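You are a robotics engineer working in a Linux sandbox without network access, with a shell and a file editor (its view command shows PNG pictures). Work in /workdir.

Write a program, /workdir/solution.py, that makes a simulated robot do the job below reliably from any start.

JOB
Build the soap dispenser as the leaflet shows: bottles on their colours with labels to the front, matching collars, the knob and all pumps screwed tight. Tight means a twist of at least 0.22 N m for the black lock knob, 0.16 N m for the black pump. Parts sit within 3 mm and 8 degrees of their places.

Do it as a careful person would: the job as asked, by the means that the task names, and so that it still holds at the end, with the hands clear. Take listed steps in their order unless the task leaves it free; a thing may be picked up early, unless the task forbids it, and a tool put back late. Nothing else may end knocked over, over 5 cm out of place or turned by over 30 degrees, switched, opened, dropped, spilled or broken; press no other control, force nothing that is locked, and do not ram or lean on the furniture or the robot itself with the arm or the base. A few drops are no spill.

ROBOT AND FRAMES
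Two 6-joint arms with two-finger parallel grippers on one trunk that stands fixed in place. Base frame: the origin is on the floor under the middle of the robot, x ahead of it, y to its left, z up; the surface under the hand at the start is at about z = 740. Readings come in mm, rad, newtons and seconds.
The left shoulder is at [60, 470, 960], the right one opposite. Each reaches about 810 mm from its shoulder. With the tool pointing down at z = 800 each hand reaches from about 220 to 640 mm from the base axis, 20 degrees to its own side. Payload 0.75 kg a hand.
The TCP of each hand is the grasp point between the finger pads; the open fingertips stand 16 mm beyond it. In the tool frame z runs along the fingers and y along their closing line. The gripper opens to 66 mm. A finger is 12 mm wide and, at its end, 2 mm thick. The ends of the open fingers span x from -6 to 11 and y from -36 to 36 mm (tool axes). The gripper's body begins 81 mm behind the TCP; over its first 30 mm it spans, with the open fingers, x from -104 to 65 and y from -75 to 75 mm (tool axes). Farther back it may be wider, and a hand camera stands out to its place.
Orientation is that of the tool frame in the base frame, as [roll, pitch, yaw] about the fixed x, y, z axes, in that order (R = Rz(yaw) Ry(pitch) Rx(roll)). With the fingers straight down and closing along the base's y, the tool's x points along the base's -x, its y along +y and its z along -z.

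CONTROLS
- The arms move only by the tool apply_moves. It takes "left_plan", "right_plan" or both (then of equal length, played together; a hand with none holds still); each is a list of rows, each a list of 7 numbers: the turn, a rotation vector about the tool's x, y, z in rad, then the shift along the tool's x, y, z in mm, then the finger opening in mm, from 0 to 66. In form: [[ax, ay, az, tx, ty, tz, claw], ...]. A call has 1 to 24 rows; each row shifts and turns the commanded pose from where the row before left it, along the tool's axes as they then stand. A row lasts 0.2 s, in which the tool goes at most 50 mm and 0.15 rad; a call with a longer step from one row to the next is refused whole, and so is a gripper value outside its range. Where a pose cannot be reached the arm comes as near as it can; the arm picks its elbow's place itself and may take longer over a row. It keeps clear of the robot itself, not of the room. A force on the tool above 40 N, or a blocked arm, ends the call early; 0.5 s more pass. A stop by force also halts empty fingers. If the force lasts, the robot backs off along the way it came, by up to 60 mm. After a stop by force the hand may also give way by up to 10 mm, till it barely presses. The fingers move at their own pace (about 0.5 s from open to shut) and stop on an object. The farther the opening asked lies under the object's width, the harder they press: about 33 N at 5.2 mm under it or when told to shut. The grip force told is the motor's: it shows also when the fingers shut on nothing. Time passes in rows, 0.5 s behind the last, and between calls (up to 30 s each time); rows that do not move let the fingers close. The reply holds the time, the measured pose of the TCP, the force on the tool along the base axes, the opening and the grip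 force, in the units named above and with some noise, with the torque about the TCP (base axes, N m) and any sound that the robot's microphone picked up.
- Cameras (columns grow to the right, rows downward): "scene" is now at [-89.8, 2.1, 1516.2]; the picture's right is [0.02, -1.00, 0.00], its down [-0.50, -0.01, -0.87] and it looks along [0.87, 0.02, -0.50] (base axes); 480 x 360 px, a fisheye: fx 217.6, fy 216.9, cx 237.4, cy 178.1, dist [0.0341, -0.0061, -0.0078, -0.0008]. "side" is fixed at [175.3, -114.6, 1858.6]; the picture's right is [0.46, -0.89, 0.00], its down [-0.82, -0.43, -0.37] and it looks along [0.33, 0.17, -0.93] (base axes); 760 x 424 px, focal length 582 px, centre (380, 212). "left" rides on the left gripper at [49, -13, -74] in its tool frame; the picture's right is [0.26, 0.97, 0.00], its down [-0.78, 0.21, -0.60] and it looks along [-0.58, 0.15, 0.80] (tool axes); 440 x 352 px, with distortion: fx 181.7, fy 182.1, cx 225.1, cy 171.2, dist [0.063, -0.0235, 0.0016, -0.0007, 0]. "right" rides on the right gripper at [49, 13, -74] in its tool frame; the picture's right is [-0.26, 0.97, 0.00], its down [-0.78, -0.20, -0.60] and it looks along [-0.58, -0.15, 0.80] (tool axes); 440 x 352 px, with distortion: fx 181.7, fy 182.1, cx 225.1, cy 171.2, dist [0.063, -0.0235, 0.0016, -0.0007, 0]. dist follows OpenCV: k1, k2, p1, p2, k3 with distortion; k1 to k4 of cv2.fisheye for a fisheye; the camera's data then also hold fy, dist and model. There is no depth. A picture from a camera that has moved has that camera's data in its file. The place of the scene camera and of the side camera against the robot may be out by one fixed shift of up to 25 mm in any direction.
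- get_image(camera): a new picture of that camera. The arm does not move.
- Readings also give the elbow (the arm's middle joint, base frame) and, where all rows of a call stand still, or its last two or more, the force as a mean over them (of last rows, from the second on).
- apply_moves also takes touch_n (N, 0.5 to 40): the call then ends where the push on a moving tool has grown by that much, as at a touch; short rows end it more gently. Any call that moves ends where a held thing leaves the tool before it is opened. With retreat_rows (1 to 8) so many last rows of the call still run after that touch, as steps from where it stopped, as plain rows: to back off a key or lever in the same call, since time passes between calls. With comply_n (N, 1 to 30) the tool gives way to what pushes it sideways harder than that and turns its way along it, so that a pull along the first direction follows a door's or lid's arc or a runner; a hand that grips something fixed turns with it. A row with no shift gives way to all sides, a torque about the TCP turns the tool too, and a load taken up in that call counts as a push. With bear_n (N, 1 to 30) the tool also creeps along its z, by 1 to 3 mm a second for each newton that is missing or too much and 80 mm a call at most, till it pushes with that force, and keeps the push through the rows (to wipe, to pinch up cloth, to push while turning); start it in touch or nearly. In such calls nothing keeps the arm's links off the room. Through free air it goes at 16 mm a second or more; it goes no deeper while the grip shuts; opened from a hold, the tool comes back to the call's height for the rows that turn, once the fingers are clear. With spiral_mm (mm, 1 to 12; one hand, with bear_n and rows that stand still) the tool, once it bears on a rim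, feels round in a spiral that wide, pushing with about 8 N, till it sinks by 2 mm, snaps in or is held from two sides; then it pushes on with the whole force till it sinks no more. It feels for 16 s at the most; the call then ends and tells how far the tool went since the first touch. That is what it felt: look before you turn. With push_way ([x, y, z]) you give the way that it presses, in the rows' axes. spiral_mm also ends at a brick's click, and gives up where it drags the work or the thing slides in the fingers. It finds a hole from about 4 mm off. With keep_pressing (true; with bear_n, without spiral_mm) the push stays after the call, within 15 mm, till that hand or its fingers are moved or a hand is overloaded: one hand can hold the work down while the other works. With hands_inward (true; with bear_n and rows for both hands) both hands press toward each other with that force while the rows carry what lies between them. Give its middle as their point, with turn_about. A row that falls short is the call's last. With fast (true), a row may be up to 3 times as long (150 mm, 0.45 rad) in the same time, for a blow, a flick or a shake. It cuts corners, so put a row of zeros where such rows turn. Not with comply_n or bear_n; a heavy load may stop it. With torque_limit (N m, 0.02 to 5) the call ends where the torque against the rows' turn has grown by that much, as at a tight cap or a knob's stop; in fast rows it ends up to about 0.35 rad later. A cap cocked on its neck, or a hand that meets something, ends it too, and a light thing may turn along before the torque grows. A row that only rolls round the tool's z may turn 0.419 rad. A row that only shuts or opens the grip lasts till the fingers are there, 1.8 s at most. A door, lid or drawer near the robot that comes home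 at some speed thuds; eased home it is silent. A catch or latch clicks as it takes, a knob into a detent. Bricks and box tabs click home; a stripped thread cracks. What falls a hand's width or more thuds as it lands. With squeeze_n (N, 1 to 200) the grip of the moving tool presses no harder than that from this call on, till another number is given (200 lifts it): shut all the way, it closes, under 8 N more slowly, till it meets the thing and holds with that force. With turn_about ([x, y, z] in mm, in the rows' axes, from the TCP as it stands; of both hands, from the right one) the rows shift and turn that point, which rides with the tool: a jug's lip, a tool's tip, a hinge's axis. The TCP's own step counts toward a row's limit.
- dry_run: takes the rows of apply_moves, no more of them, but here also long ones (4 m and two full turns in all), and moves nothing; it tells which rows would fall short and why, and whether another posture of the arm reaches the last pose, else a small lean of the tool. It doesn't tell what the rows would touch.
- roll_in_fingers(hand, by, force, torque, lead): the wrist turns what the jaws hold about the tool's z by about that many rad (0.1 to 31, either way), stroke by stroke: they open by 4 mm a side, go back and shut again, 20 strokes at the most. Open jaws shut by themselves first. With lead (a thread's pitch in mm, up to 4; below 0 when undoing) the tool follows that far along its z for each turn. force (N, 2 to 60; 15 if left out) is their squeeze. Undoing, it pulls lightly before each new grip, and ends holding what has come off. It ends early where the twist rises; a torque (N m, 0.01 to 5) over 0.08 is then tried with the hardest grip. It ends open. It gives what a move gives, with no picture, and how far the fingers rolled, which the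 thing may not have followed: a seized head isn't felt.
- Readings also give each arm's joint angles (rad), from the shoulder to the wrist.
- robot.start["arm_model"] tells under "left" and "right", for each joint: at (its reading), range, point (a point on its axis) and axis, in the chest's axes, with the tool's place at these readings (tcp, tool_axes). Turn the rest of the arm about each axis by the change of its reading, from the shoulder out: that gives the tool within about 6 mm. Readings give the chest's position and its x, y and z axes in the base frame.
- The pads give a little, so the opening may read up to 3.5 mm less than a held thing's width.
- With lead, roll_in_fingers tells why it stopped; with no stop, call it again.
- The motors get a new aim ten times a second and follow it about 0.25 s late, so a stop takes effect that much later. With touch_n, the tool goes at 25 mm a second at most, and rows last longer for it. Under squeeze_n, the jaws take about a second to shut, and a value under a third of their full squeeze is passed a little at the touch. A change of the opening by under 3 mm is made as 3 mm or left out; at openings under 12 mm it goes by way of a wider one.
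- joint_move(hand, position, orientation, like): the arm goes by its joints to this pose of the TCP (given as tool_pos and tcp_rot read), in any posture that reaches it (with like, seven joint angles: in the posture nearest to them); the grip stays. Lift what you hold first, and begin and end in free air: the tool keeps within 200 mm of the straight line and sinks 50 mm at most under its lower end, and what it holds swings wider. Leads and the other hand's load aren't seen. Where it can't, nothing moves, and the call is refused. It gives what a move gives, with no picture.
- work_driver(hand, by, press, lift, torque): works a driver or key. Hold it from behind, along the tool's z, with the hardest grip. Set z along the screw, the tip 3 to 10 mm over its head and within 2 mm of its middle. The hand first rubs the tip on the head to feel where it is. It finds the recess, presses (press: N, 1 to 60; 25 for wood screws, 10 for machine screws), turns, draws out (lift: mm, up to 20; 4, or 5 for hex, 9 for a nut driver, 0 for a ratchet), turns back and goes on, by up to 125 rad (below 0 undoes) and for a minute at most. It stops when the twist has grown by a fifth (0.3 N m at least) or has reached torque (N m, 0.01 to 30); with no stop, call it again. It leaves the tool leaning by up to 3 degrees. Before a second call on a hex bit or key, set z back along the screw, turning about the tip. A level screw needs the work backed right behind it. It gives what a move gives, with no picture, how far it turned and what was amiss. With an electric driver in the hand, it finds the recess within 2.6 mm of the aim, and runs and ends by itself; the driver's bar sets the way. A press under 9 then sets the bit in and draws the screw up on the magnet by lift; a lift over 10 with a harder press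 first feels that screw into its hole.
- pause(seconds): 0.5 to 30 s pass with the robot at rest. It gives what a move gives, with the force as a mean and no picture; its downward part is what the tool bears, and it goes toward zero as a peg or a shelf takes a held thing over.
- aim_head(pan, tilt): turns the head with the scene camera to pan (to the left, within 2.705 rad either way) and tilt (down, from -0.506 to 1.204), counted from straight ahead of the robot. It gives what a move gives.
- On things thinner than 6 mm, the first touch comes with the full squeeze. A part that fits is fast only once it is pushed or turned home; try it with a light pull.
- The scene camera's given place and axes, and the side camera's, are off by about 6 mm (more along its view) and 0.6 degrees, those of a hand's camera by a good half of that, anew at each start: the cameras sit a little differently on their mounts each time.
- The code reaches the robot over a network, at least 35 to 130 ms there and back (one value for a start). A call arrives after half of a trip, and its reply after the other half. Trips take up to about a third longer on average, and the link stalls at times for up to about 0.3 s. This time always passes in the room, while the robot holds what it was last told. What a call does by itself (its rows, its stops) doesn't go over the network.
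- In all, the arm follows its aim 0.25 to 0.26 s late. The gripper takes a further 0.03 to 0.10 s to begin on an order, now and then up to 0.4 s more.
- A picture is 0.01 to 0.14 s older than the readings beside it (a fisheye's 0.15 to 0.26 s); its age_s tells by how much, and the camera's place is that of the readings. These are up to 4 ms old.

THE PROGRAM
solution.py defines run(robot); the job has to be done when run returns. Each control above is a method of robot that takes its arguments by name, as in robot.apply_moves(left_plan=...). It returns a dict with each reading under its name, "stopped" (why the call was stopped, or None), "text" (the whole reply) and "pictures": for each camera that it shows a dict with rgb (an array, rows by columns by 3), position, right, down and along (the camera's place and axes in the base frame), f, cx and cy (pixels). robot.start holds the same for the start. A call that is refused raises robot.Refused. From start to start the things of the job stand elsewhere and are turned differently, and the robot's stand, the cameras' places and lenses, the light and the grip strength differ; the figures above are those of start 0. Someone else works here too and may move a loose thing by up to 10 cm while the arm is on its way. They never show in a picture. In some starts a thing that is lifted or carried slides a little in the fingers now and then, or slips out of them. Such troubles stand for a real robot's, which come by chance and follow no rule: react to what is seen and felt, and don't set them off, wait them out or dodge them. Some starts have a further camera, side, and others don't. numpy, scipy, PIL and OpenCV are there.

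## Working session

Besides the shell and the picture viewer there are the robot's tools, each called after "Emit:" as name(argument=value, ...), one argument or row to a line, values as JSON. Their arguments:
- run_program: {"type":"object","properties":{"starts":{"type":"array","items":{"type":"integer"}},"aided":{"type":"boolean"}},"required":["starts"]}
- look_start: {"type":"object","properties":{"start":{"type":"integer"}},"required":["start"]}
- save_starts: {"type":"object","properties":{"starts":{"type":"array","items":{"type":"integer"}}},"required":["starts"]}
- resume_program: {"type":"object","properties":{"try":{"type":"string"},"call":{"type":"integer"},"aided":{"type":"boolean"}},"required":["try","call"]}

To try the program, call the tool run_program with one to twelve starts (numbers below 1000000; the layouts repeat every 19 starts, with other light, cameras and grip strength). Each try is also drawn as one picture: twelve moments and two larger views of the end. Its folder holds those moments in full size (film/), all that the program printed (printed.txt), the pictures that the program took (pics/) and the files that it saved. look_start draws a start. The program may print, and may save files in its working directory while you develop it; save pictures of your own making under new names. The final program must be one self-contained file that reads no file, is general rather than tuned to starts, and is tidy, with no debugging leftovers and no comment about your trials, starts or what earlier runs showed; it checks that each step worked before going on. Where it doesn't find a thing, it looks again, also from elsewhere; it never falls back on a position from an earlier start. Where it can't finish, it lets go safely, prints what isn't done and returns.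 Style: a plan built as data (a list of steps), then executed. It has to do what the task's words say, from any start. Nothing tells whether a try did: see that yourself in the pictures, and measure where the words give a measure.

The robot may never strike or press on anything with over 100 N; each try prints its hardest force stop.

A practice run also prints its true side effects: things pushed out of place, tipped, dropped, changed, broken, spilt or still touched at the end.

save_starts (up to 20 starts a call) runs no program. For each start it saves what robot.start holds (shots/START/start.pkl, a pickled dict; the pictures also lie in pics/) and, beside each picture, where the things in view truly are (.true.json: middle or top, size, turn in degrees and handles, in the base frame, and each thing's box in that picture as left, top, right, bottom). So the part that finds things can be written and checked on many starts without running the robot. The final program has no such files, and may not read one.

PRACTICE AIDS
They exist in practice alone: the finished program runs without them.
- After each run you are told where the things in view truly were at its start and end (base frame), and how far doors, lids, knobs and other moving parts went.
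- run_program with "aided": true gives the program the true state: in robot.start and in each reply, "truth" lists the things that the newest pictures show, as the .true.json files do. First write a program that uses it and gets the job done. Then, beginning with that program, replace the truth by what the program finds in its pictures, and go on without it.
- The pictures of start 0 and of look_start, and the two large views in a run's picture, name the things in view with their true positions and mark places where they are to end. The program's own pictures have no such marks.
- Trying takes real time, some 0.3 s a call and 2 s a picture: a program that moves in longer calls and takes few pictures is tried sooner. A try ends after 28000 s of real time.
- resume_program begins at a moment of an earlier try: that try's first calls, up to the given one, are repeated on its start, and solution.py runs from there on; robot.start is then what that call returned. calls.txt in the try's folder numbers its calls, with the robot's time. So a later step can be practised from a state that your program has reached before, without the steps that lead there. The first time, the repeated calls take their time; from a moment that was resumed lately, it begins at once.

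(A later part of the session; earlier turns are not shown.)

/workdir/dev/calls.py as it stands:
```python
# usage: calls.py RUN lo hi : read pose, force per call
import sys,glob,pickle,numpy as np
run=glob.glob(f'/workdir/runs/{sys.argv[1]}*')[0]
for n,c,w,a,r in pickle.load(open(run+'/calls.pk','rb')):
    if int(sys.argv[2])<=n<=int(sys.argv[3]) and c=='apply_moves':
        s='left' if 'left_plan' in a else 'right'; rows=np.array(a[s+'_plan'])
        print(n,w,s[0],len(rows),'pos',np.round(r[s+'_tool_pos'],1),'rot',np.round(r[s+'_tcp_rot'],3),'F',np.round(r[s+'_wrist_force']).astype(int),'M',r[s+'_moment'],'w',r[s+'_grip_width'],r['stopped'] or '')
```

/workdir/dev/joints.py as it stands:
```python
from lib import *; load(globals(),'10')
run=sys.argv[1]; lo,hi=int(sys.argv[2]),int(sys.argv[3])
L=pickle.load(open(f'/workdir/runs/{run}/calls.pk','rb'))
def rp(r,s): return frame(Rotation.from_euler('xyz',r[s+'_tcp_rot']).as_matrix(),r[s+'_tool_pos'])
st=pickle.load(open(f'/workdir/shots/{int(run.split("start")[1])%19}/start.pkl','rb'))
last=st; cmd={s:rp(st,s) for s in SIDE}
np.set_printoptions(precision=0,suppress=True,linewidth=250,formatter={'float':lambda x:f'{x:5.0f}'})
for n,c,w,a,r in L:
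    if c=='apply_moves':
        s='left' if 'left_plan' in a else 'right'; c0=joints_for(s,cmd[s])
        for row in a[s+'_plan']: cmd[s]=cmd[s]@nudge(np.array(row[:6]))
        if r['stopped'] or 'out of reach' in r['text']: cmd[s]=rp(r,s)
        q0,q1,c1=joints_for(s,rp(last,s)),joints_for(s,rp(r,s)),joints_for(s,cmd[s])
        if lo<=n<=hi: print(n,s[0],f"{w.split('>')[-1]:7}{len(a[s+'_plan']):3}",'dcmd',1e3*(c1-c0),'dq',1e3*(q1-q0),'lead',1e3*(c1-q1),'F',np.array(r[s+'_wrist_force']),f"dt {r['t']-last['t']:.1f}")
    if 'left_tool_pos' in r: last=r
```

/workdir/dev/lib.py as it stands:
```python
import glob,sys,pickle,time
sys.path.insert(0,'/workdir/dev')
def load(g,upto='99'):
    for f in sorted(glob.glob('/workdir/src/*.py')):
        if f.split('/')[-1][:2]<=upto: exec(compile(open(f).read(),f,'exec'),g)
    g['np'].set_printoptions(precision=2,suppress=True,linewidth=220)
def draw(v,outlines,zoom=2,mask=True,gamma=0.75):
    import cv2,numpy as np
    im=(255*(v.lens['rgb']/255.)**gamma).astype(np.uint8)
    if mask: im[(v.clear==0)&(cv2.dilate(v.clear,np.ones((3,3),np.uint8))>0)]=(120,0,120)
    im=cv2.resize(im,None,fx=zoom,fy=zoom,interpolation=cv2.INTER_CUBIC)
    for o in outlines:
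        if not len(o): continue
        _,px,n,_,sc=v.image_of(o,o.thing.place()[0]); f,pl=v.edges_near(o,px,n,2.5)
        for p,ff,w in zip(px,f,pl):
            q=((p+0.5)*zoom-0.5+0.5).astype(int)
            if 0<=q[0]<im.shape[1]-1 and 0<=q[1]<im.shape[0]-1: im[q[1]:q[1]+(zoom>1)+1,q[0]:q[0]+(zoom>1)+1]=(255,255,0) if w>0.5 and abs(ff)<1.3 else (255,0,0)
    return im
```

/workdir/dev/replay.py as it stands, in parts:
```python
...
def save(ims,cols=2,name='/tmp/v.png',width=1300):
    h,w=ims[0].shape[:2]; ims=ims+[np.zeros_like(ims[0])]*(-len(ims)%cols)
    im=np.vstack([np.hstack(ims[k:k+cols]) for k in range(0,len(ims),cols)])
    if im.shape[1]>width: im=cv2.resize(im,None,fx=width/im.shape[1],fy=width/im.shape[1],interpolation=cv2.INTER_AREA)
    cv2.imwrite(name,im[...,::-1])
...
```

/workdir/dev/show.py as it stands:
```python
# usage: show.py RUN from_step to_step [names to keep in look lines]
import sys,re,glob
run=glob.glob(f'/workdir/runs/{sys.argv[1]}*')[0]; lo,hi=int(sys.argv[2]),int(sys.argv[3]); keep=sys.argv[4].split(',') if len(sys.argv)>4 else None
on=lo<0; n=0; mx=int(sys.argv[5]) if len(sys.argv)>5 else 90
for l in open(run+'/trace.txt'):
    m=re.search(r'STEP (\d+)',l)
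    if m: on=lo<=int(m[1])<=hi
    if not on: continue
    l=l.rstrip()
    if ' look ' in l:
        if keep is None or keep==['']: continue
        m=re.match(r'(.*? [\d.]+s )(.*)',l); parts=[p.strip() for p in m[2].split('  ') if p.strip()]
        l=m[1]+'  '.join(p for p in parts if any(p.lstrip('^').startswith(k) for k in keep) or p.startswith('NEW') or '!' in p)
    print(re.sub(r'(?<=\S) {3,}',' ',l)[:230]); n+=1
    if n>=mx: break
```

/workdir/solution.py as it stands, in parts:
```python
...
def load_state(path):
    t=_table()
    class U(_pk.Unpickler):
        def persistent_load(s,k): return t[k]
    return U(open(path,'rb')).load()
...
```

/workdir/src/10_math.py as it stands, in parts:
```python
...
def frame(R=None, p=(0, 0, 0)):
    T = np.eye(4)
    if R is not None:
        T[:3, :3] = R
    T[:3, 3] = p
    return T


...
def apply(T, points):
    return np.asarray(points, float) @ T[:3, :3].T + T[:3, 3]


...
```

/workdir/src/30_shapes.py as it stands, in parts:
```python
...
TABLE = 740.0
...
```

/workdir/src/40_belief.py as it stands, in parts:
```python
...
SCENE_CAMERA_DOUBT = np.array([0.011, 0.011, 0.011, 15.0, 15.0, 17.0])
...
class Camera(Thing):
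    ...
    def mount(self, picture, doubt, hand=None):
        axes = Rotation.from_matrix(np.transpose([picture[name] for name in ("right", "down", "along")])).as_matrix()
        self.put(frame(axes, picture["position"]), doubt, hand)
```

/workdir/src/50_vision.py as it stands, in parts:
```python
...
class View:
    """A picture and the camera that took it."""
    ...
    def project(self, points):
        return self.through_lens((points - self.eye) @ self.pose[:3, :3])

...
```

Emit:
run_program(
  starts=[38,39,41,43,44,46,47,49,50,52,53,55],
  aided=true,
)

```text
start 38: the program ran to its end; ended at 131 s after 42 calls; force stops 0; side effects: none; picture: runs/029_start38/film.png
truly, at the start (base frame, mm): dispenser stand middle [512.0, 20.0, 804.0], turned 83.0 degrees; orange shampoo bottle middle [556.0, 390.0, 803.0], turned -86.0 degrees; green conditioner bottle middle [493.0, 214.0, 803.0], turned -87.0 degrees; blue shower gel bottle middle [641.0, 324.0, 803.0], turned 127.0 degrees; lock plate middle [358.0, 0.0, 756.0], turned -94.0 degrees; orange collar middle [388.0, 289.0, 744.0], turned -49.0 degrees; green collar middle [317.0, 330.0, 744.0], turned -71.0 degrees; blue collar middle [317.0, 204.0, 744.0], turned 24.0 degrees; black lock knob middle [404.0, -207.0, 749.0], turned -93.0 degrees; black pump middle [511.0, -213.0, 754.0], turned -90.0 degrees; black pump middle [527.0, -325.0, 823.0], turned -76.0 degrees; black pump middle [557.0, -441.0, 758.0], turned -105.0 degrees; oak plate rest middle [337.0, 2.0, 747.0], turned -94.0 degrees
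truly, at the end (base frame, mm): dispenser stand middle [512.0, 20.0, 804.0], turned 83.0 degrees; orange shampoo bottle middle [556.0, 390.0, 803.0], turned -86.0 degrees; green conditioner bottle middle [493.0, 214.0, 803.0], turned -87.0 degrees; blue shower gel bottle middle [641.0, 324.0, 803.0], turned 127.0 degrees; lock plate middle [358.0, 0.0, 756.0], turned -94.0 degrees; orange collar middle [388.0, 289.0, 744.0], turned -49.0 degrees; green collar middle [317.0, 330.0, 744.0], turned -71.0 degrees; blue collar middle [317.0, 204.0, 744.0], turned 24.0 degrees; black lock knob middle [404.0, -207.0, 749.0], turned -93.0 degrees; black pump middle [511.0, -213.0, 754.0], turned -90.0 degrees; black pump middle [527.0, -325.0, 823.0], turned -76.0 degrees; black pump middle [557.0, -441.0, 758.0], turned -105.0 degrees; oak pump rack middle [535.0, -323.0, 794.0], turned -82.0 degrees; oak plate rest middle [337.0, 2.0, 747.0], turned -94.0 degrees; leaflet middle [719.0, 13.0, 873.0], turned -85.0 degrees

start 39: the program ran to its end; ended at 128 s after 28 calls; force stops 0; side effects: none; picture: runs/029_start39/film.png
truly, at the start (base frame, mm): dispenser stand middle [455.0, -144.0, 804.0], turned 82.0 degrees; orange shampoo bottle middle [494.0, 279.0, 803.0], turned -72.0 degrees; green conditioner bottle middle [474.0, 45.0, 803.0], turned -118.0 degrees; blue shower gel bottle middle [452.0, 187.0, 803.0], turned -90.0 degrees; lock plate middle [276.0, -158.0, 756.0], turned -93.0 degrees; orange collar middle [262.0, 116.0, 744.0], turned -96.0 degrees; green collar middle [327.0, 193.0, 744.0], turned -77.0 degrees; blue collar middle [267.0, 45.0, 744.0], turned 134.0 degrees; black lock knob middle [341.0, -369.0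, 749.0], turned 110.0 degrees; black pump middle [581.0, -411.0, 823.0], turned -110.0 degrees; black pump middle [568.0, -484.0, 823.0], turned -94.0 degrees; black pump middle [534.0, -632.0, 754.0], turned -116.0 degrees; oak pump rack middle [577.0, -485.0, 794.0], turned -100.0 degrees; oak plate rest middle [254.0, -157.0, 747.0], turned -93.0 degrees; leaflet middle [726.0, -40.0, 873.0], turned -108.0 degrees
truly, at the end (base frame, mm): dispenser stand middle [455.0, -144.0, 804.0], turned 82.0 degrees; orange shampoo bottle middle [494.0, 279.0, 803.0], turned -72.0 degrees; green conditioner bottle middle [474.0, 45.0, 803.0], turned -118.0 degrees; blue shower gel bottle middle [452.0, 187.0, 803.0], turned -90.0 degrees; lock plate middle [276.0, -158.0, 756.0], turned -93.0 degrees; orange collar middle [262.0, 116.0, 744.0], turned -96.0 degrees; green collar middle [327.0, 193.0, 744.0], turned -77.0 degrees; blue collar middle [267.0, 45.0, 744.0], turned 134.0 degrees; black lock knob middle [341.0, -369.0, 749.0], turned 110.0 degrees; black pump middle [581.0, -411.0, 823.0], turned -110.0 degrees; black pump middle [568.0, -484.0, 823.0], turned -94.0 degrees; black pump middle [534.0, -632.0, 754.0], turned -116.0 degrees; oak pump rack middle [577.0, -485.0, 794.0], turned -100.0 degrees; roll of bin bags middle [799.0, -650.0, 766.0], turned -102.0 degrees

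start 41: the program ran to its end; ended at 123 s after 40 calls; force stops 0; side effects: none; picture: runs/029_start41/film.png
truly, at the start (base frame, mm): dispenser stand middle [475.0, -101.0, 804.0], turned -106.0 degrees; orange shampoo bottle middle [454.0, 327.0, 803.0], turned -95.0 degrees; green conditioner bottle middle [528.0, 91.0, 803.0], turned -128.0 degrees; blue shower gel bottle middle [449.0, 224.0, 803.0], turned -79.0 degrees; lock plate middle [288.0, -45.0, 756.0], turned -71.0 degrees; orange collar middle [321.0, 194.0, 744.0], turned -116.0 degrees; green collar middle [334.0, 288.0, 744.0], turned -136.0 degrees; blue collar middle [411.0, 138.0, 744.0], turned -83.0 degrees; black lock knob middle [368.0, -330.0, 749.0], turned -161.0 degrees; black pump middle [522.0, -363.0, 823.0], turned -110.0 degrees; black pump middle [509.0, -436.0, 823.0], turned -94.0 degrees; black pump middle [483.0, -552.0, 754.0], turned 6.0 degrees; oak plate rest middle [267.0, -52.0, 747.0], turned -71.0 degrees; leaflet middle [713.0, 4.0, 873.0], turned -91.0 degrees
truly, at the end (base frame, mm): dispenser stand middle [475.0, -101.0, 804.0], turned -106.0 degrees; orange shampoo bottle middle [454.0, 327.0, 803.0], turned -95.0 degrees; green conditioner bottle middle [528.0, 91.0, 803.0], turned -128.0 degrees; blue shower gel bottle middle [449.0, 224.0, 803.0], turned -79.0 degrees; lock plate middle [288.0, -45.0, 756.0], turned -71.0 degrees; orange collar middle [321.0, 194.0, 744.0], turned -116.0 degrees; green collar middle [334.0, 288.0, 744.0], turned -136.0 degrees; blue collar middle [411.0, 138.0, 744.0], turned -83.0 degrees; black lock knob middle [368.0, -330.0, 749.0], turned -161.0 degrees; black pump middle [522.0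, -363.0, 823.0], turned -110.0 degrees; black pump middle [509.0, -436.0, 823.0], turned -94.0 degrees; black pump middle [483.0, -552.0, 754.0], turned 6.0 degrees; oak pump rack middle [518.0, -437.0, 794.0], turned -100.0 degrees; roll of bin bags middle [799.0, -600.0, 766.0], turned -102.0 degrees

start 43: the program ran to its end; ended at 128 s after 34 calls; force stops 0; side effects: none; picture: runs/029_start43/film.png
truly, at the start (base frame, mm): dispenser stand middle [443.0, -40.0, 804.0], turned -99.0 degrees; orange shampoo bottle middle [435.0, 317.0, 803.0], turned -90.0 degrees; green conditioner bottle middle [496.0, 149.0, 803.0], turned -96.0 degrees; blue shower gel bottle middle [541.0, 298.0, 803.0], turned -161.0 degrees; lock plate middle [279.0, -54.0, 756.0], turned -80.0 degrees; orange collar middle [280.0, 238.0, 744.0], turned -89.0 degrees; green collar middle [340.0, 311.0, 744.0], turned -59.0 degrees; blue collar middle [340.0, 137.0, 744.0], turned -96.0 degrees; black lock knob middle [297.0, -276.0, 749.0], turned 171.0 degrees; black pump middle [553.0, -316.0, 823.0], turned -109.0 degrees; black pump middle [541.0, -389.0, 823.0], turned -93.0 degrees; black pump middle [524.0, -535.0, 754.0], turned 40.0 degrees; oak plate rest middle [258.0, -58.0, 747.0], turned -80.0 degrees; leaflet middle [692.0, -11.0, 873.0], turned -97.0 degrees; oak pump rack middle [549.0, -390.0, 794.0], turned -99.0 degrees
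truly, at the end (base frame, mm): dispenser stand middle [443.0, -40.0, 804.0], turned -99.0 degrees; orange shampoo bottle middle [435.0, 317.0, 803.0], turned -90.0 degrees; green conditioner bottle middle [496.0, 149.0, 803.0], turned -96.0 degrees; blue shower gel bottle middle [541.0, 298.0, 803.0], turned -161.0 degrees; lock plate middle [279.0, -54.0, 756.0], turned -80.0 degrees; orange collar middle [280.0, 238.0, 744.0], turned -89.0 degrees; green collar middle [340.0, 311.0, 744.0], turned -59.0 degrees; blue collar middle [340.0, 137.0, 744.0], turned -96.0 degrees; black lock knob middle [297.0, -276.0, 749.0], turned 171.0 degrees; black pump middle [553.0, -316.0, 823.0], turned -109.0 degrees; black pump middle [541.0, -389.0, 823.0], turned -93.0 degrees; black pump middle [524.0, -535.0, 754.0], turned 40.0 degrees; oak pump rack middle [549.0, -390.0, 794.0], turned -99.0 degrees; roll of bin bags middle [799.0, -549.0, 766.0], turned -102.0 degrees

start 44: the program ran to its end; ended at 126 s after 34 calls; force stops 0; side effects: none; picture: runs/029_start44/film.png
truly, at the start (base frame, mm): dispenser stand middle [481.0, -41.0, 804.0], turned -98.0 degrees; orange shampoo bottle middle [591.0, 250.0, 803.0], turned 91.0 degrees; green conditioner bottle middle [503.0, 159.0, 803.0], turned -91.0 degrees; blue shower gel bottle middle [485.0, 287.0, 803.0], turned 63.0 degrees; lock plate middle [282.0, -103.0, 756.0], turned -105.0 degrees; orange collar middle [311.0, 272.0, 744.0], turned -78.0 degrees; green collar middle [385.0, 387.0, 744.0], turned -90.0 degrees; blue collar middle [351.0, 109.0, 744.0], turned -113.0 degrees; black lock knob middle [282.0, -268.0, 749.0], turned 3.0 degrees; black pump middle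 [500.0, -300.0, 823.0], turned -107.0 degrees; black pump middle [491.0, -374.0, 823.0], turned -91.0 degrees; black pump middle [467.0, -513.0, 754.0], turned 8.0 degrees; oak plate rest middle [261.0, -97.0, 747.0], turned -105.0 degrees; oak pump rack middle [499.0, -374.0, 794.0], turned -97.0 degrees; leaflet middle [715.0, -144.0, 873.0], turned -86.0 degrees
truly, at the end (base frame, mm): dispenser stand middle [481.0, -41.0, 804.0], turned -98.0 degrees; orange shampoo bottle middle [591.0, 250.0, 803.0], turned 91.0 degrees; green conditioner bottle middle [503.0, 159.0, 803.0], turned -91.0 degrees; blue shower gel bottle middle [485.0, 287.0, 803.0], turned 63.0 degrees; lock plate middle [282.0, -103.0, 756.0], turned -105.0 degrees; orange collar middle [311.0, 272.0, 744.0], turned -78.0 degrees; green collar middle [385.0, 387.0, 744.0], turned -90.0 degrees; blue collar middle [351.0, 109.0, 744.0], turned -113.0 degrees; black lock knob middle [282.0, -268.0, 749.0], turned 3.0 degrees; black pump middle [500.0, -300.0, 823.0], turned -107.0 degrees; black pump middle [491.0, -374.0, 823.0], turned -91.0 degrees; black pump middle [467.0, -513.0, 754.0], turned 8.0 degrees; oak pump rack middle [499.0, -374.0, 794.0], turned -97.0 degrees; roll of bin bags middle [799.0, -549.0, 766.0], turned -102.0 degrees; leaflet middle [715.0, -144.0, 873.0], turned -86.0 degrees

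start 46: the program ran to its end; ended at 134 s after 27 calls; force stops 0; side effects: none; picture: runs/029_start46/film.png
truly, at the start (base frame, mm): dispenser stand middle [389.0, -99.0, 804.0], turned -87.0 degrees; orange shampoo bottle middle [519.0, 372.0, 803.0], turned -111.0 degrees; green conditioner bottle middle [448.0, 175.0, 803.0], turned -134.0 degrees; blue shower gel bottle middle [460.0, 270.0, 803.0], turned -113.0 degrees; lock plate middle [246.0, -94.0, 756.0], turned -92.0 degrees; orange collar middle [235.0, 245.0, 744.0], turned -95.0 degrees; green collar middle [340.0, 280.0, 744.0], turned -81.0 degrees; blue collar middle [356.0, 132.0, 744.0], turned -90.0 degrees; black lock knob middle [342.0, -300.0, 749.0], turned -76.0 degrees; black pump middle [458.0, -277.0, 749.0], turned -125.0 degrees; black pump middle [446.0, -397.0, 823.0], turned -81.0 degrees; black pump middle [450.0, -470.0, 823.0], turned -73.0 degrees; oak plate rest middle [225.0, -93.0, 747.0], turned -92.0 degrees; oak pump rack middle [454.0, -396.0, 794.0], turned -87.0 degrees
truly, at the end (base frame, mm): dispenser stand middle [389.0, -99.0, 804.0], turned -87.0 degrees; orange shampoo bottle middle [519.0, 372.0, 803.0], turned -111.0 degrees; green conditioner bottle middle [448.0, 175.0, 803.0], turned -134.0 degrees; blue shower gel bottle middle [460.0, 270.0, 803.0], turned -113.0 degrees; lock plate middle [246.0, -94.0, 756.0], turned -92.0 degrees; orange collar middle [235.0, 245.0, 744.0], turned -95.0 degrees; green collar middle [340.0, 280.0, 744.0], turned -81.0 degrees; blue collar middle [356.0, 132.0, 744.0], turned -90.0 degrees; black lock knob middle [342.0, -300.0, 749.0], turned -76.0 degrees; black pump middle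 [458.0, -277.0, 749.0], turned -125.0 degrees; black pump middle [446.0, -397.0, 823.0], turned -81.0 degrees; black pump middle [450.0, -470.0, 823.0], turned -73.0 degrees; oak pump rack middle [454.0, -396.0, 794.0], turned -87.0 degrees
Giving up: the right arm was stopped on its way. Not done: the whole job

start 47: the program ran to its end; ended at 103 s after 28 calls; force stops 0; side effects: none; picture: runs/029_start47/film.png
truly, at the start (base frame, mm): dispenser stand middle [409.0, -41.0, 804.0], turned 102.0 degrees; orange shampoo bottle middle [375.0, 398.0, 803.0], turned -102.0 degrees; green conditioner bottle middle [523.0, 189.0, 803.0], turned -80.0 degrees; blue shower gel bottle middle [427.0, 280.0, 803.0], turned 103.0 degrees; lock plate middle [228.0, -95.0, 756.0], turned -96.0 degrees; orange collar middle [218.0, 134.0, 744.0], turned -74.0 degrees; green collar middle [319.0, 255.0, 744.0], turned -11.0 degrees; blue collar middle [292.0, 168.0, 744.0], turned -104.0 degrees; black lock knob middle [321.0, -242.0, 749.0], turned -94.0 degrees; black pump middle [431.0, -281.0, 823.0], turned -79.0 degrees; black pump middle [457.0, -350.0, 823.0], turned -63.0 degrees; black pump middle [516.0, -503.0, 754.0], turned -116.0 degrees; oak plate rest middle [207.0, -93.0, 747.0], turned -96.0 degrees; oak pump rack middle [464.0, -346.0, 794.0], turned -69.0 degrees; leaflet middle [687.0, 20.0, 873.0], turned -94.0 degrees
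truly, at the end (base frame, mm): dispenser stand middle [409.0, -41.0, 804.0], turned 102.0 degrees; orange shampoo bottle middle [375.0, 398.0, 803.0], turned -102.0 degrees; green conditioner bottle middle [523.0, 189.0, 803.0], turned -80.0 degrees; blue shower gel bottle middle [427.0, 280.0, 803.0], turned 103.0 degrees; lock plate middle [228.0, -95.0, 756.0], turned -96.0 degrees; orange collar middle [218.0, 134.0, 744.0], turned -74.0 degrees; green collar middle [319.0, 255.0, 744.0], turned -11.0 degrees; blue collar middle [292.0, 168.0, 744.0], turned -104.0 degrees; black lock knob middle [321.0, -242.0, 749.0], turned -94.0 degrees; black pump middle [431.0, -281.0, 823.0], turned -79.0 degrees; black pump middle [457.0, -350.0, 823.0], turned -63.0 degrees; black pump middle [516.0, -503.0, 754.0], turned -116.0 degrees; oak pump rack middle [464.0, -346.0, 794.0], turned -69.0 degrees; roll of bin bags middle [749.0, -550.0, 766.0], turned -102.0 degrees

start 49: the program ran to its end; ended at 173 s after 48 calls; force stops 0; side effects: none; picture: runs/029_start49/film.png
truly, at the start (base frame, mm): dispenser stand middle [479.0, -132.0, 804.0], turned -84.0 degrees; orange shampoo bottle middle [421.0, 267.0, 803.0], turned -71.0 degrees; green conditioner bottle middle [500.0, 73.0, 803.0], turned -72.0 degrees; blue shower gel bottle middle [439.0, 173.0, 803.0], turned -85.0 degrees; lock plate middle [279.0, -172.0, 756.0], turned -77.0 degrees; orange collar middle [343.0, 166.0, 744.0], turned -112.0 degrees; green collar middle [291.0, 245.0, 744.0], turned -123.0 degrees; blue collar middle [313.0, 79.0, 744.0], turned -138.0 degrees; black lock knob middle [312.0, -342.0, 749.0], turned -79.0 degrees; black pump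 middle [462.0, -356.0, 823.0], turned -86.0 degrees; black pump middle [480.0, -429.0, 823.0], turned -70.0 degrees; black pump middle [502.0, -637.0, 754.0], turned -115.0 degrees; oak plate rest middle [258.0, -176.0, 747.0], turned -77.0 degrees; oak pump rack middle [489.0, -426.0, 794.0], turned -76.0 degrees; leaflet middle [730.0, -239.0, 873.0], turned -95.0 degrees
truly, at the end (base frame, mm): dispenser stand middle [479.0, -132.0, 804.0], turned -84.0 degrees; orange shampoo bottle middle [421.0, 267.0, 803.0], turned -71.0 degrees; green conditioner bottle middle [500.0, 73.0, 803.0], turned -72.0 degrees; blue shower gel bottle middle [439.0, 173.0, 803.0], turned -85.0 degrees; lock plate middle [279.0, -172.0, 756.0], turned -77.0 degrees; orange collar middle [343.0, 166.0, 744.0], turned -112.0 degrees; green collar middle [291.0, 245.0, 744.0], turned -123.0 degrees; blue collar middle [313.0, 79.0, 744.0], turned -138.0 degrees; black lock knob middle [312.0, -342.0, 749.0], turned -79.0 degrees; black pump middle [462.0, -356.0, 823.0], turned -86.0 degrees; black pump middle [480.0, -429.0, 823.0], turned -70.0 degrees; black pump middle [502.0, -637.0, 754.0], turned -115.0 degrees; oak pump rack middle [489.0, -426.0, 794.0], turned -76.0 degrees; roll of bin bags middle [799.0, -650.0, 766.0], turned -102.0 degrees; leaflet middle [730.0, -239.0, 873.0], turned -95.0 degrees

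start 50: the program ran to its end; ended at 160 s after 42 calls; force stops 0; side effects: none; picture: runs/029_start50/film.png
truly, at the start (base frame, mm): dispenser stand middle [490.0, -27.0, 804.0], turned -91.0 degrees; orange shampoo bottle middle [582.0, 419.0, 803.0], turned -86.0 degrees; green conditioner bottle middle [569.0, 165.0, 803.0], turned -122.0 degrees; blue shower gel bottle middle [520.0, 316.0, 803.0], turned -41.0 degrees; lock plate middle [324.0, 52.0, 756.0], turned -88.0 degrees; orange collar middle [319.0, 244.0, 744.0], turned -105.0 degrees; green collar middle [285.0, 340.0, 744.0], turned -86.0 degrees; blue collar middle [429.0, 220.0, 744.0], turned 78.0 degrees; black lock knob middle [304.0, -136.0, 749.0], turned -16.0 degrees; black pump middle [637.0, -264.0, 823.0], turned -127.0 degrees; black pump middle [603.0, -331.0, 823.0], turned -111.0 degrees; black pump middle [531.0, -460.0, 754.0], turned -131.0 degrees; oak plate rest middle [303.0, 51.0, 747.0], turned -88.0 degrees; oak pump rack middle [611.0, -334.0, 794.0], turned -117.0 degrees
truly, at the end (base frame, mm): dispenser stand middle [490.0, -27.0, 804.0], turned -91.0 degrees; orange shampoo bottle middle [582.0, 419.0, 803.0], turned -86.0 degrees; green conditioner bottle middle [569.0, 165.0, 803.0], turned -122.0 degrees; blue shower gel bottle middle [520.0, 316.0, 803.0], turned -41.0 degrees; lock plate middle [324.0, 52.0, 756.0], turned -88.0 degrees; orange collar middle [319.0, 244.0, 744.0], turned -105.0 degrees; green collar middle [285.0, 340.0, 744.0], turned -86.0 degrees; blue collar middle [429.0, 220.0, 744.0], turned 78.0 degrees; black lock knob middle [304.0, -136.0, 749.0], turned -16.0 degrees; black pump middle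 [637.0, -264.0, 823.0], turned -127.0 degrees; black pump middle [603.0, -331.0, 823.0], turned -111.0 degrees; black pump middle [531.0, -460.0, 754.0], turned -131.0 degrees; oak pump rack middle [611.0, -334.0, 794.0], turned -117.0 degrees; roll of bin bags middle [849.0, -500.0, 766.0], turned -102.0 degrees

start 52: the program ran to its end; ended at 119 s after 34 calls; force stops 0; side effects: none; picture: runs/029_start52/film.png
truly, at the start (base frame, mm): dispenser stand middle [512.0, -39.0, 804.0], turned -86.0 degrees; orange shampoo bottle middle [461.0, 448.0, 803.0], turned -89.0 degrees; green conditioner bottle middle [541.0, 214.0, 803.0], turned -94.0 degrees; blue shower gel bottle middle [597.0, 318.0, 803.0], turned -55.0 degrees; lock plate middle [308.0, -11.0, 756.0], turned -95.0 degrees; orange collar middle [505.0, 289.0, 744.0], turned -68.0 degrees; green collar middle [310.0, 282.0, 744.0], turned -128.0 degrees; blue collar middle [414.0, 228.0, 744.0], turned -41.0 degrees; black lock knob middle [365.0, -245.0, 749.0], turned -63.0 degrees; black pump middle [502.0, -275.0, 823.0], turned -114.0 degrees; black pump middle [484.0, -347.0, 823.0], turned -98.0 degrees; black pump middle [474.0, -487.0, 754.0], turned 44.0 degrees; oak plate rest middle [287.0, -9.0, 747.0], turned -95.0 degrees; oak pump rack middle [493.0, -348.0, 794.0], turned -104.0 degrees
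truly, at the end (base frame, mm): dispenser stand middle [512.0, -39.0, 804.0], turned -86.0 degrees; orange shampoo bottle middle [461.0, 448.0, 803.0], turned -89.0 degrees; green conditioner bottle middle [541.0, 214.0, 803.0], turned -94.0 degrees; blue shower gel bottle middle [597.0, 318.0, 803.0], turned -55.0 degrees; lock plate middle [308.0, -11.0, 756.0], turned -95.0 degrees; orange collar middle [505.0, 289.0, 744.0], turned -68.0 degrees; green collar middle [310.0, 282.0, 744.0], turned -128.0 degrees; blue collar middle [414.0, 228.0, 744.0], turned -41.0 degrees; black lock knob middle [365.0, -245.0, 749.0], turned -63.0 degrees; black pump middle [502.0, -275.0, 823.0], turned -114.0 degrees; black pump middle [484.0, -347.0, 823.0], turned -98.0 degrees; black pump middle [474.0, -487.0, 754.0], turned 44.0 degrees; oak pump rack middle [493.0, -348.0, 794.0], turned -104.0 degrees; roll of bin bags middle [849.0, -500.0, 766.0], turned -102.0 degrees

start 53: the program ran to its end; ended at 130 s after 40 calls; force stops 0; side effects: none; picture: runs/029_start53/film.png
truly, at the start (base frame, mm): dispenser stand middle [473.0, -81.0, 804.0], turned 88.0 degrees; orange shampoo bottle middle [545.0, 308.0, 803.0], turned -100.0 degrees; green conditioner bottle middle [491.0, 110.0, 803.0], turned -86.0 degrees; blue shower gel bottle middle [419.0, 211.0, 803.0], turned -80.0 degrees; lock plate middle [261.0, -116.0, 756.0], turned -81.0 degrees; orange collar middle [262.0, 185.0, 744.0], turned -66.0 degrees; green collar middle [392.0, 338.0, 744.0], turned -112.0 degrees; blue collar middle [342.0, 110.0, 744.0], turned -68.0 degrees; black lock knob middle [375.0, -225.0, 749.0], turned 173.0 degrees; black pump middle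 [469.0, -313.0, 754.0], turned -91.0 degrees; black pump middle [454.0, -432.0, 823.0], turned -83.0 degrees; black pump middle [456.0, -505.0, 823.0], turned -75.0 degrees; oak plate rest middle [240.0, -119.0, 747.0], turned -81.0 degrees; oak pump rack middle [463.0, -431.0, 794.0], turned -89.0 degrees; leaflet middle [691.0, -48.0, 873.0], turned -85.0 degrees
truly, at the end (base frame, mm): dispenser stand middle [473.0, -81.0, 804.0], turned 88.0 degrees; orange shampoo bottle middle [545.0, 308.0, 803.0], turned -100.0 degrees; green conditioner bottle middle [491.0, 110.0, 803.0], turned -86.0 degrees; blue shower gel bottle middle [419.0, 211.0, 803.0], turned -80.0 degrees; lock plate middle [261.0, -116.0, 756.0], turned -81.0 degrees; orange collar middle [262.0, 185.0, 744.0], turned -66.0 degrees; green collar middle [392.0, 338.0, 744.0], turned -112.0 degrees; blue collar middle [342.0, 110.0, 744.0], turned -68.0 degrees; black lock knob middle [375.0, -225.0, 749.0], turned 173.0 degrees; black pump middle [469.0, -313.0, 754.0], turned -91.0 degrees; black pump middle [454.0, -432.0, 823.0], turned -83.0 degrees; black pump middle [456.0, -505.0, 823.0], turned -75.0 degrees; oak pump rack middle [463.0, -431.0, 794.0], turned -89.0 degrees; oak plate rest middle [240.0, -119.0, 747.0], turned -81.0 degrees; leaflet middle [691.0, -48.0, 873.0], turned -85.0 degrees

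start 55: the program ran to its end; ended at 118 s after 40 calls; force stops 0; side effects: none; picture: runs/029_start55/film.png
truly, at the start (base frame, mm): dispenser stand middle [538.0, -5.0, 804.0], turned -96.0 degrees; orange shampoo bottle middle [662.0, 314.0, 803.0], turned 70.0 degrees; green conditioner bottle middle [609.0, 211.0, 803.0], turned -110.0 degrees; blue shower gel bottle middle [505.0, 201.0, 803.0], turned -85.0 degrees; lock plate middle [368.0, 20.0, 756.0], turned -84.0 degrees; orange collar middle [404.0, 303.0, 744.0], turned -84.0 degrees; green collar middle [312.0, 268.0, 744.0], turned -119.0 degrees; blue collar middle [399.0, 188.0, 744.0], turned -43.0 degrees; black lock knob middle [411.0, -156.0, 749.0], turned -173.0 degrees; black pump middle [502.0, -224.0, 823.0], turned -95.0 degrees; black pump middle [508.0, -299.0, 823.0], turned -79.0 degrees; black pump middle [536.0, -473.0, 754.0], turned -114.0 degrees; oak plate rest middle [346.0, 18.0, 747.0], turned -84.0 degrees; oak pump rack middle [517.0, -297.0, 794.0], turned -85.0 degrees
truly, at the end (base frame, mm): dispenser stand middle [538.0, -5.0, 804.0], turned -96.0 degrees; orange shampoo bottle middle [662.0, 314.0, 803.0], turned 70.0 degrees; green conditioner bottle middle [609.0, 211.0, 803.0], turned -110.0 degrees; blue shower gel bottle middle [505.0, 201.0, 803.0], turned -85.0 degrees; lock plate middle [368.0, 20.0, 756.0], turned -84.0 degrees; orange collar middle [404.0, 303.0, 744.0], turned -84.0 degrees; green collar middle [312.0, 268.0, 744.0], turned -119.0 degrees; blue collar middle [399.0, 188.0, 744.0], turned -43.0 degrees; black lock knob middle [411.0, -156.0, 749.0], turned -173.0 degrees; black pump middle [502.0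, -224.0, 823.0], turned -95.0 degrees; black pump middle [508.0, -299.0, 823.0], turned -79.0 degrees; black pump middle [536.0, -473.0, 754.0], turned -114.0 degrees; oak pump rack middle [517.0, -297.0, 794.0], turned -85.0 degrees; roll of bin bags middle [849.0, -500.0, 766.0], turned -102.0 degrees
```

```bash
cd /workdir/dev; tail -4 ../runs/029_start46/trace.txt | cut -c1-420; python3 calls.py 029_start46 22 27; for d in ../runs/029_*; do echo $d $(grep -c survey $d/trace.txt) $(grep -E "look" $d/trace.txt | tail -1 | grep -oE "pump[!]? [0-9.]+/[0-9]+ \([^)]*\)" | grep -E "t[0-9]{2}"); done
```

```text
#22 t111   look l survey 5.6s  rack 0.70/23 (7,-31,0|0)  grbo 0.91/175 (7,-3,1|-0)  blbo 0.84/47 (8,-3,0|-1)  stan 0.91/174 (5,-3,-0|0)  plat 0.85/25 (6,-2,-0|-1)  knob 1.00/26 (4,-3,-0|-0)
#25 t124   look r survey>seek 2.8s  rack 1.00/63 (6,-28,0|-1)  pump 0.11/12 (16,-6,-4|-115 t2:0)
#26 t131    >> survey>seek>travel the right forearm leant on something, up to 35 N | hardest press of base, trunk or arm so far: 31 N | stops so far: 1 | stopped in row 16 (right hand): the arm was blocked (forearm on something outside); the commanded pose is now the measured one
#27 t134 END
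23 survey>seek>travel>park l 19 pos [ 224.4  634.1 1056. ] rot [-3.134  0.009  2.517] F [ 0 -1 -3] M [0.08, -0.19, 0.01] w 66.1 
24 survey>seek>travel r 11 pos [ 414.2 -558.8  940.9] rot [-3.125 -0.276  2.974] F [-7  1  0] M [-0.01, 0.01, 0.04] w 66.1 
26 survey>seek>travel r 16 pos [ 422.1 -659.3  928.2] rot [ 2.936  0.675 -2.035] F [1 1 0] M [0.13, -0.03, 0.0] w 66.1 stopped in row 16 (right hand): the arm was blocked (forearm on something outside); the commanded pose is now the measured one
27 finish>park r 9 pos [ 228.4 -629.9 1064.5] rot [ 3.131 -0.015 -2.456] F [ 2 -3  2] M [-0.03, -0.05, 0.04] w 66.1 
../runs/029_start38 8 pump 0.85/120 (4,2,1|-0 t92:90)
../runs/029_start39 8 pump 0.76/100 (7,1,1|-0 t91:90)
../runs/029_start41 8 pump 0.62/15 (-7,-1,1|-0 t91:90) pump 0.75/63 (-16,-2,-4|0 t91:90) pump 1.00/21 (-17,-2,-4|0 t92:90)
../runs/029_start43 8 pump 0.69/9 (4,-9,-1|0 t90:90) pump 0.84/90 (3,-9,1|-0 t91:90)
../runs/029_start44 8 pump 0.98/36 (-7,-4,0|-0 t90:90) pump 0.81/70 (-7,-4,0|-0 t91:90)
../runs/029_start46 10
../runs/029_start47 8 pump 0.72/110 (13,-2,1|0 t90:90)
../runs/029_start49 12 pump 0.97/11 (5,6,-0|-0 t90:90) pump 0.78/83 (5,6,-1|0 t90:90)
../runs/029_start50 9 pump 0.88/83 (-1,-4,1|-0 t90:90) pump 0.72/31 (-1,-4,-1|0 t90:90)
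../runs/029_start52 8 pump 0.83/97 (6,4,1|-0 t91:90)
../runs/029_start53 8 pump 0.91/11 (1,5,0|-0 t91:90) pump 0.87/107 (2,5,2|-0 t91:90)
../runs/029_start55 8 pump 0.74/90 (1,14,-3|0 t90:90) pump 0.65/33 (-3,3,2|-0 t91:90)
```

```bash
cd /workdir/dev; ls ../runs/029_start46/film ../runs/029_start46/pics | head -40; python3 joints.py 029_start46 24 27; python3 - <<'E'
import cv2,glob,numpy as np
d='/workdir/runs/029_start46'
f=sorted(glob.glob(d+'/film/*'))
ims=[cv2.imread(x) for x in f[-2:]]+[cv2.imread(x) for x in sorted(glob.glob(d+'/pics/*scene*.png'))[:2]]
ims=[cv2.resize(i,(640,int(640*i.shape[0]/i.shape[1]))) for i in ims]
H=max(i.shape[0] for i in ims); ims=[np.pad(i,((0,H-i.shape[0]),(0,0),(0,0))) for i in ims]
ims+= [ims[0]*0]*(4-len(ims))
cv2.imwrite('/tmp/v.png',np.vstack([np.hstack(ims[:2]),np.hstack(ims[2:4])]))
E
```

```text
../runs/029_start46/film:
00_0s.png
01_6s.png
02_11s.png
03_31s.png
04_44s.png
05_52s.png
06_61s.png
07_86s.png
08_101s.png
09_122s.png
10_131s.png
11_134s.png

../runs/029_start46/pics:
000_left.json
000_left.png
000_right.json
000_right.png
000_scene.json
000_scene.png
000_side.json
000_side.png
005_scene.json
005_scene.png
008_right.json
008_right.png
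011_right.json
011_right.png
014_right.json
014_right.png
017_right.json
017_right.png
021_left.json
021_left.png
024_left.json
024_left.png
028_left.json
028_left.png
031_left.json
24 r travel  11 dcmd [  390   757  -598     2    88  1258] dq [  542   666  -334    -9   -80  1405] lead [   58   266  -280    -7    -1    63] F [   -7     1    -0] dt 2.8
26 r travel  16 dcmd [ -574   -53   127   601   105 -2038] dq [ -517   214  -153   594   104 -1975] lead [    0     0     0     0     0     0] F [    1     1     0] dt 6.7
27 r park     9 dcmd [    3  -891   472  -576    -6   598] dq [   -4  -892   471  -574    -6   597] lead [    7     0     1    -2     0     1] F [    2    -3     2] dt 2.8
```

View /tmp/v.png

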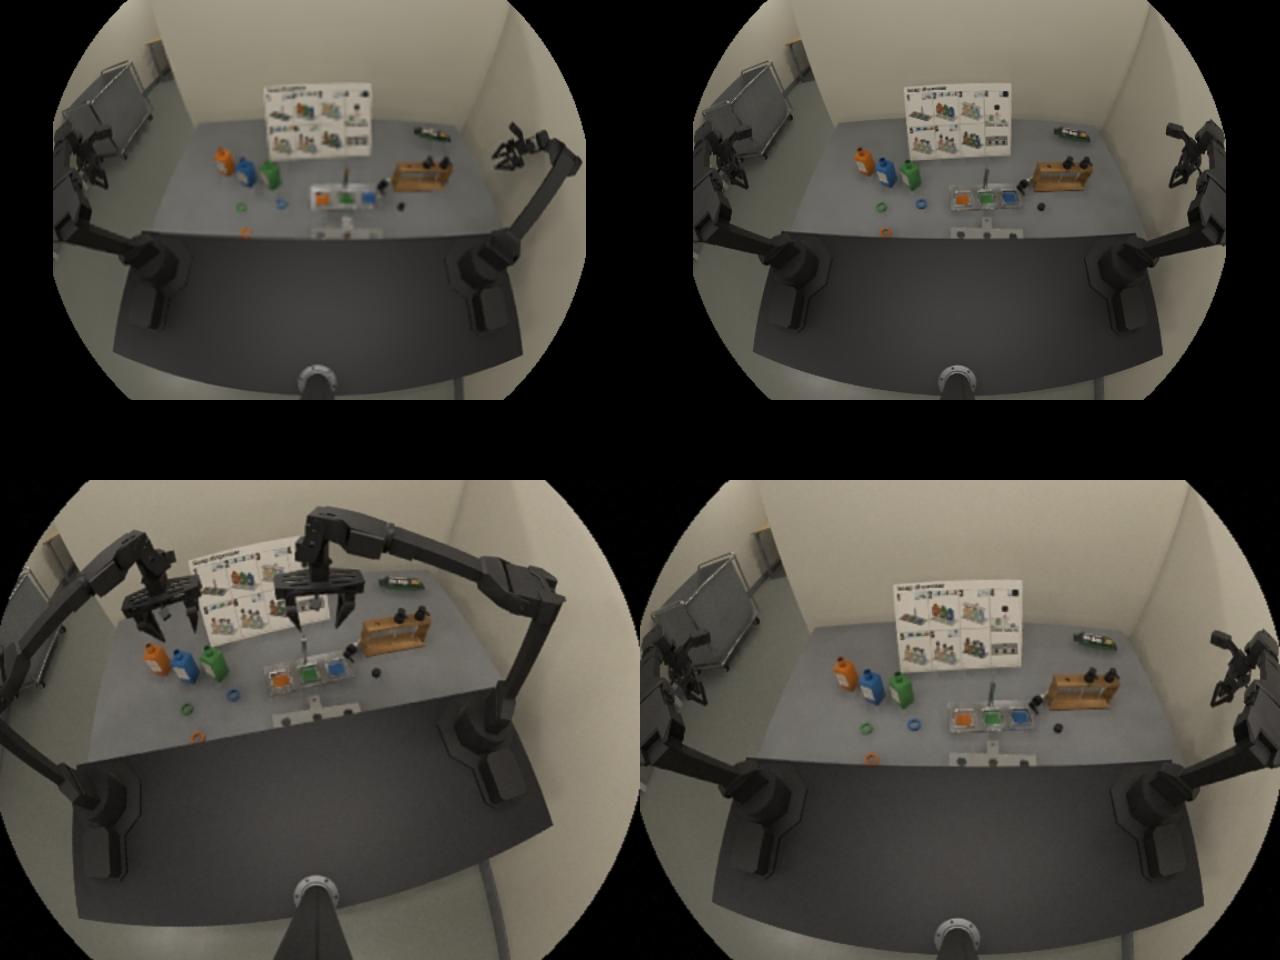

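```bash
cd /workdir/dev; grep ">>" ../runs/029_*/trace.txt | cut -c1-330; cat > t11.py <<'E'
from replay import *
import glob,pickle
L=pickle.load(open('/workdir/runs/029_start46/calls.pk','rb'))
r=[x for x in L if x[0]==26][0][4]; T=frame(Rotation.from_euler('xyz',r['right_tcp_rot']).as_matrix(),r['right_tool_pos']); print('wrist',apply(T,(0,0,-200)),'elbow',r['right_elbow'])
ims=[]
for d in sorted(glob.glob('/workdir/runs/029_*')):
    f=sorted(glob.glob(d+'/snaps/look*.pk'),key=lambda s:int(s.split('look')[-1][:-3]))[0]
    cell,cam,pic,truth,seek=load_state(f); cell.head.mount(pic,SCENE_CAMERA_DOUBT); v=View(pic,cell.head)
    xs,ys=np.arange(1100,0,-4.),np.arange(1000,-1100,-4.); P=np.stack([*np.meshgrid(xs,ys,indexing='ij'),np.full((len(xs),len(ys)),TABLE)],-1)
    px=v.project(P).astype(np.float32); im=cv2.remap(pic['rgb'],px[...,0],px[...,1],cv2.INTER_LINEAR)
    for y in (-700,-800,-900,700,800): im[::4,int((1000-y)/4)]=(255,0,0)
    for x in (900,1000): im[int((1100-x)/4),::4]=(255,0,0)
    cv2.putText(im,d[-2:],(200,20),0,0.6,(255,255,0)); ims.append(im)
save(ims,3,width=1400)
E
python3 t11.py
```

```text
../runs/029_start46/trace.txt:#26 t131    >> survey>seek>travel the right forearm leant on something, up to 35 N | hardest press of base, trunk or arm so far: 31 N | stops so far: 1 | stopped in row 16 (right hand): the arm was blocked (forearm on something outside); the commanded pose is now the measured one
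wrist [ 403.83 -786.98 1081.05] elbow [201.1, -600.0, 1198.1]
```

View /tmp/v.png

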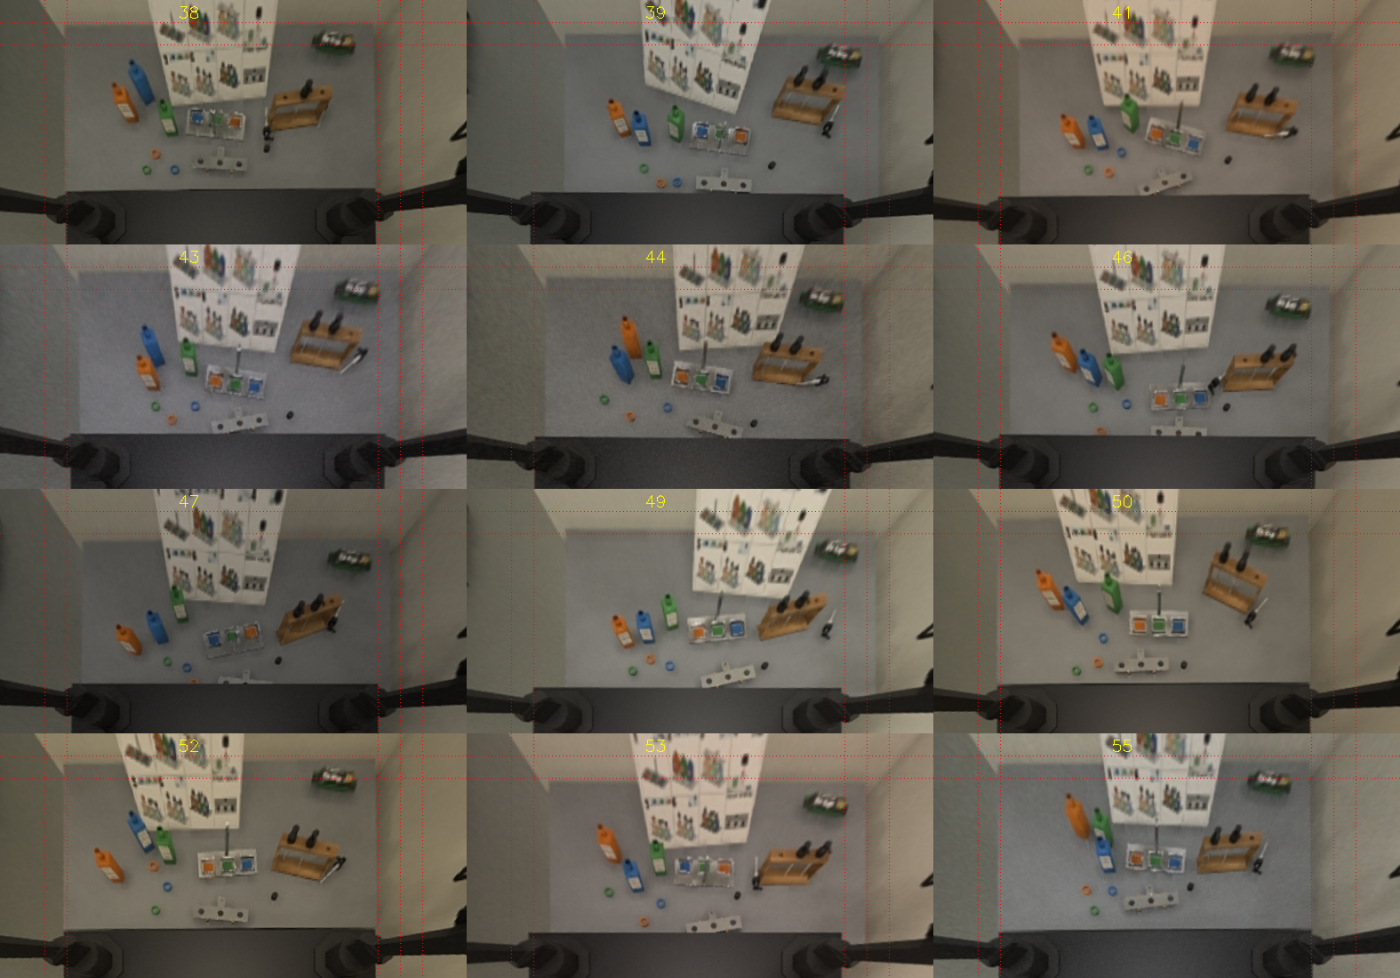

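```bash
cd /workdir/dev; python3 show.py 029_start46 -1 0 rack,pump,stan 12 | cut -c1-260; python3 replay.py 029_start46:6 029_start46:8 029_start46:10 029_start46:12 | cut -c1-10
```

```text
#6 t19 look r survey 7.7s rack 0.94/127 (12,-4,-0|-1)
#8 t31 look r survey 9.4s NEW rest plat orco grco blco knob rack 0.90/146 (5,-7,0|-1)  stan 0.98/127 (12,-6,-0|-1)
#10 t44 look r survey 4.3s rack 0.98/128 (5,-8,0|-1)  stan 0.96/260 (12,-7,-0|-1)
#12 t52 look r survey 5.4s rack 0.96/69 (4,-8,0|-1)  stan 0.97/188 (11,-7,-0|-1)
#15 t64  SPOUT turned 95.0
#15 t64 look l survey 16.8s NEW pump rack 0.63/37 (4,-5,0|-1)  stan 0.44/36 (7,-4,-0|-0)  plat! 0.34/76 (8,-2,-0|-1)  pump 0.68/22 (13,17,-4|-115 t2:0)
#17 t86 look l survey 8.6s 
#20 t102 look l survey 5.5s NEW plat stan 0.96/113 (5,-3,-0|0)  rack 0.94/25 (7,-32,0|0)
#22 t111 look l survey 5.6s rack 0.70/23 (7,-31,0|0)  stan 0.91/174 (5,-3,-0|0)
#25 t124 look r survey>seek 2.8s rack 1.00/63 (6,-28,0|-1)  pump 0.11/12 (16,-6,-4|-115 t2:0)
#26 t131 >> survey>seek>travel the right forearm leant on something, up to 35 N | hardest press of base, trunk or arm so far: 31 N | stops so far: 1 | stopped in row 16 (right hand): the arm was blocked (forearm on something outsi
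#27 t134 END
029_start4
029_start4
029_start4
029_start4
```

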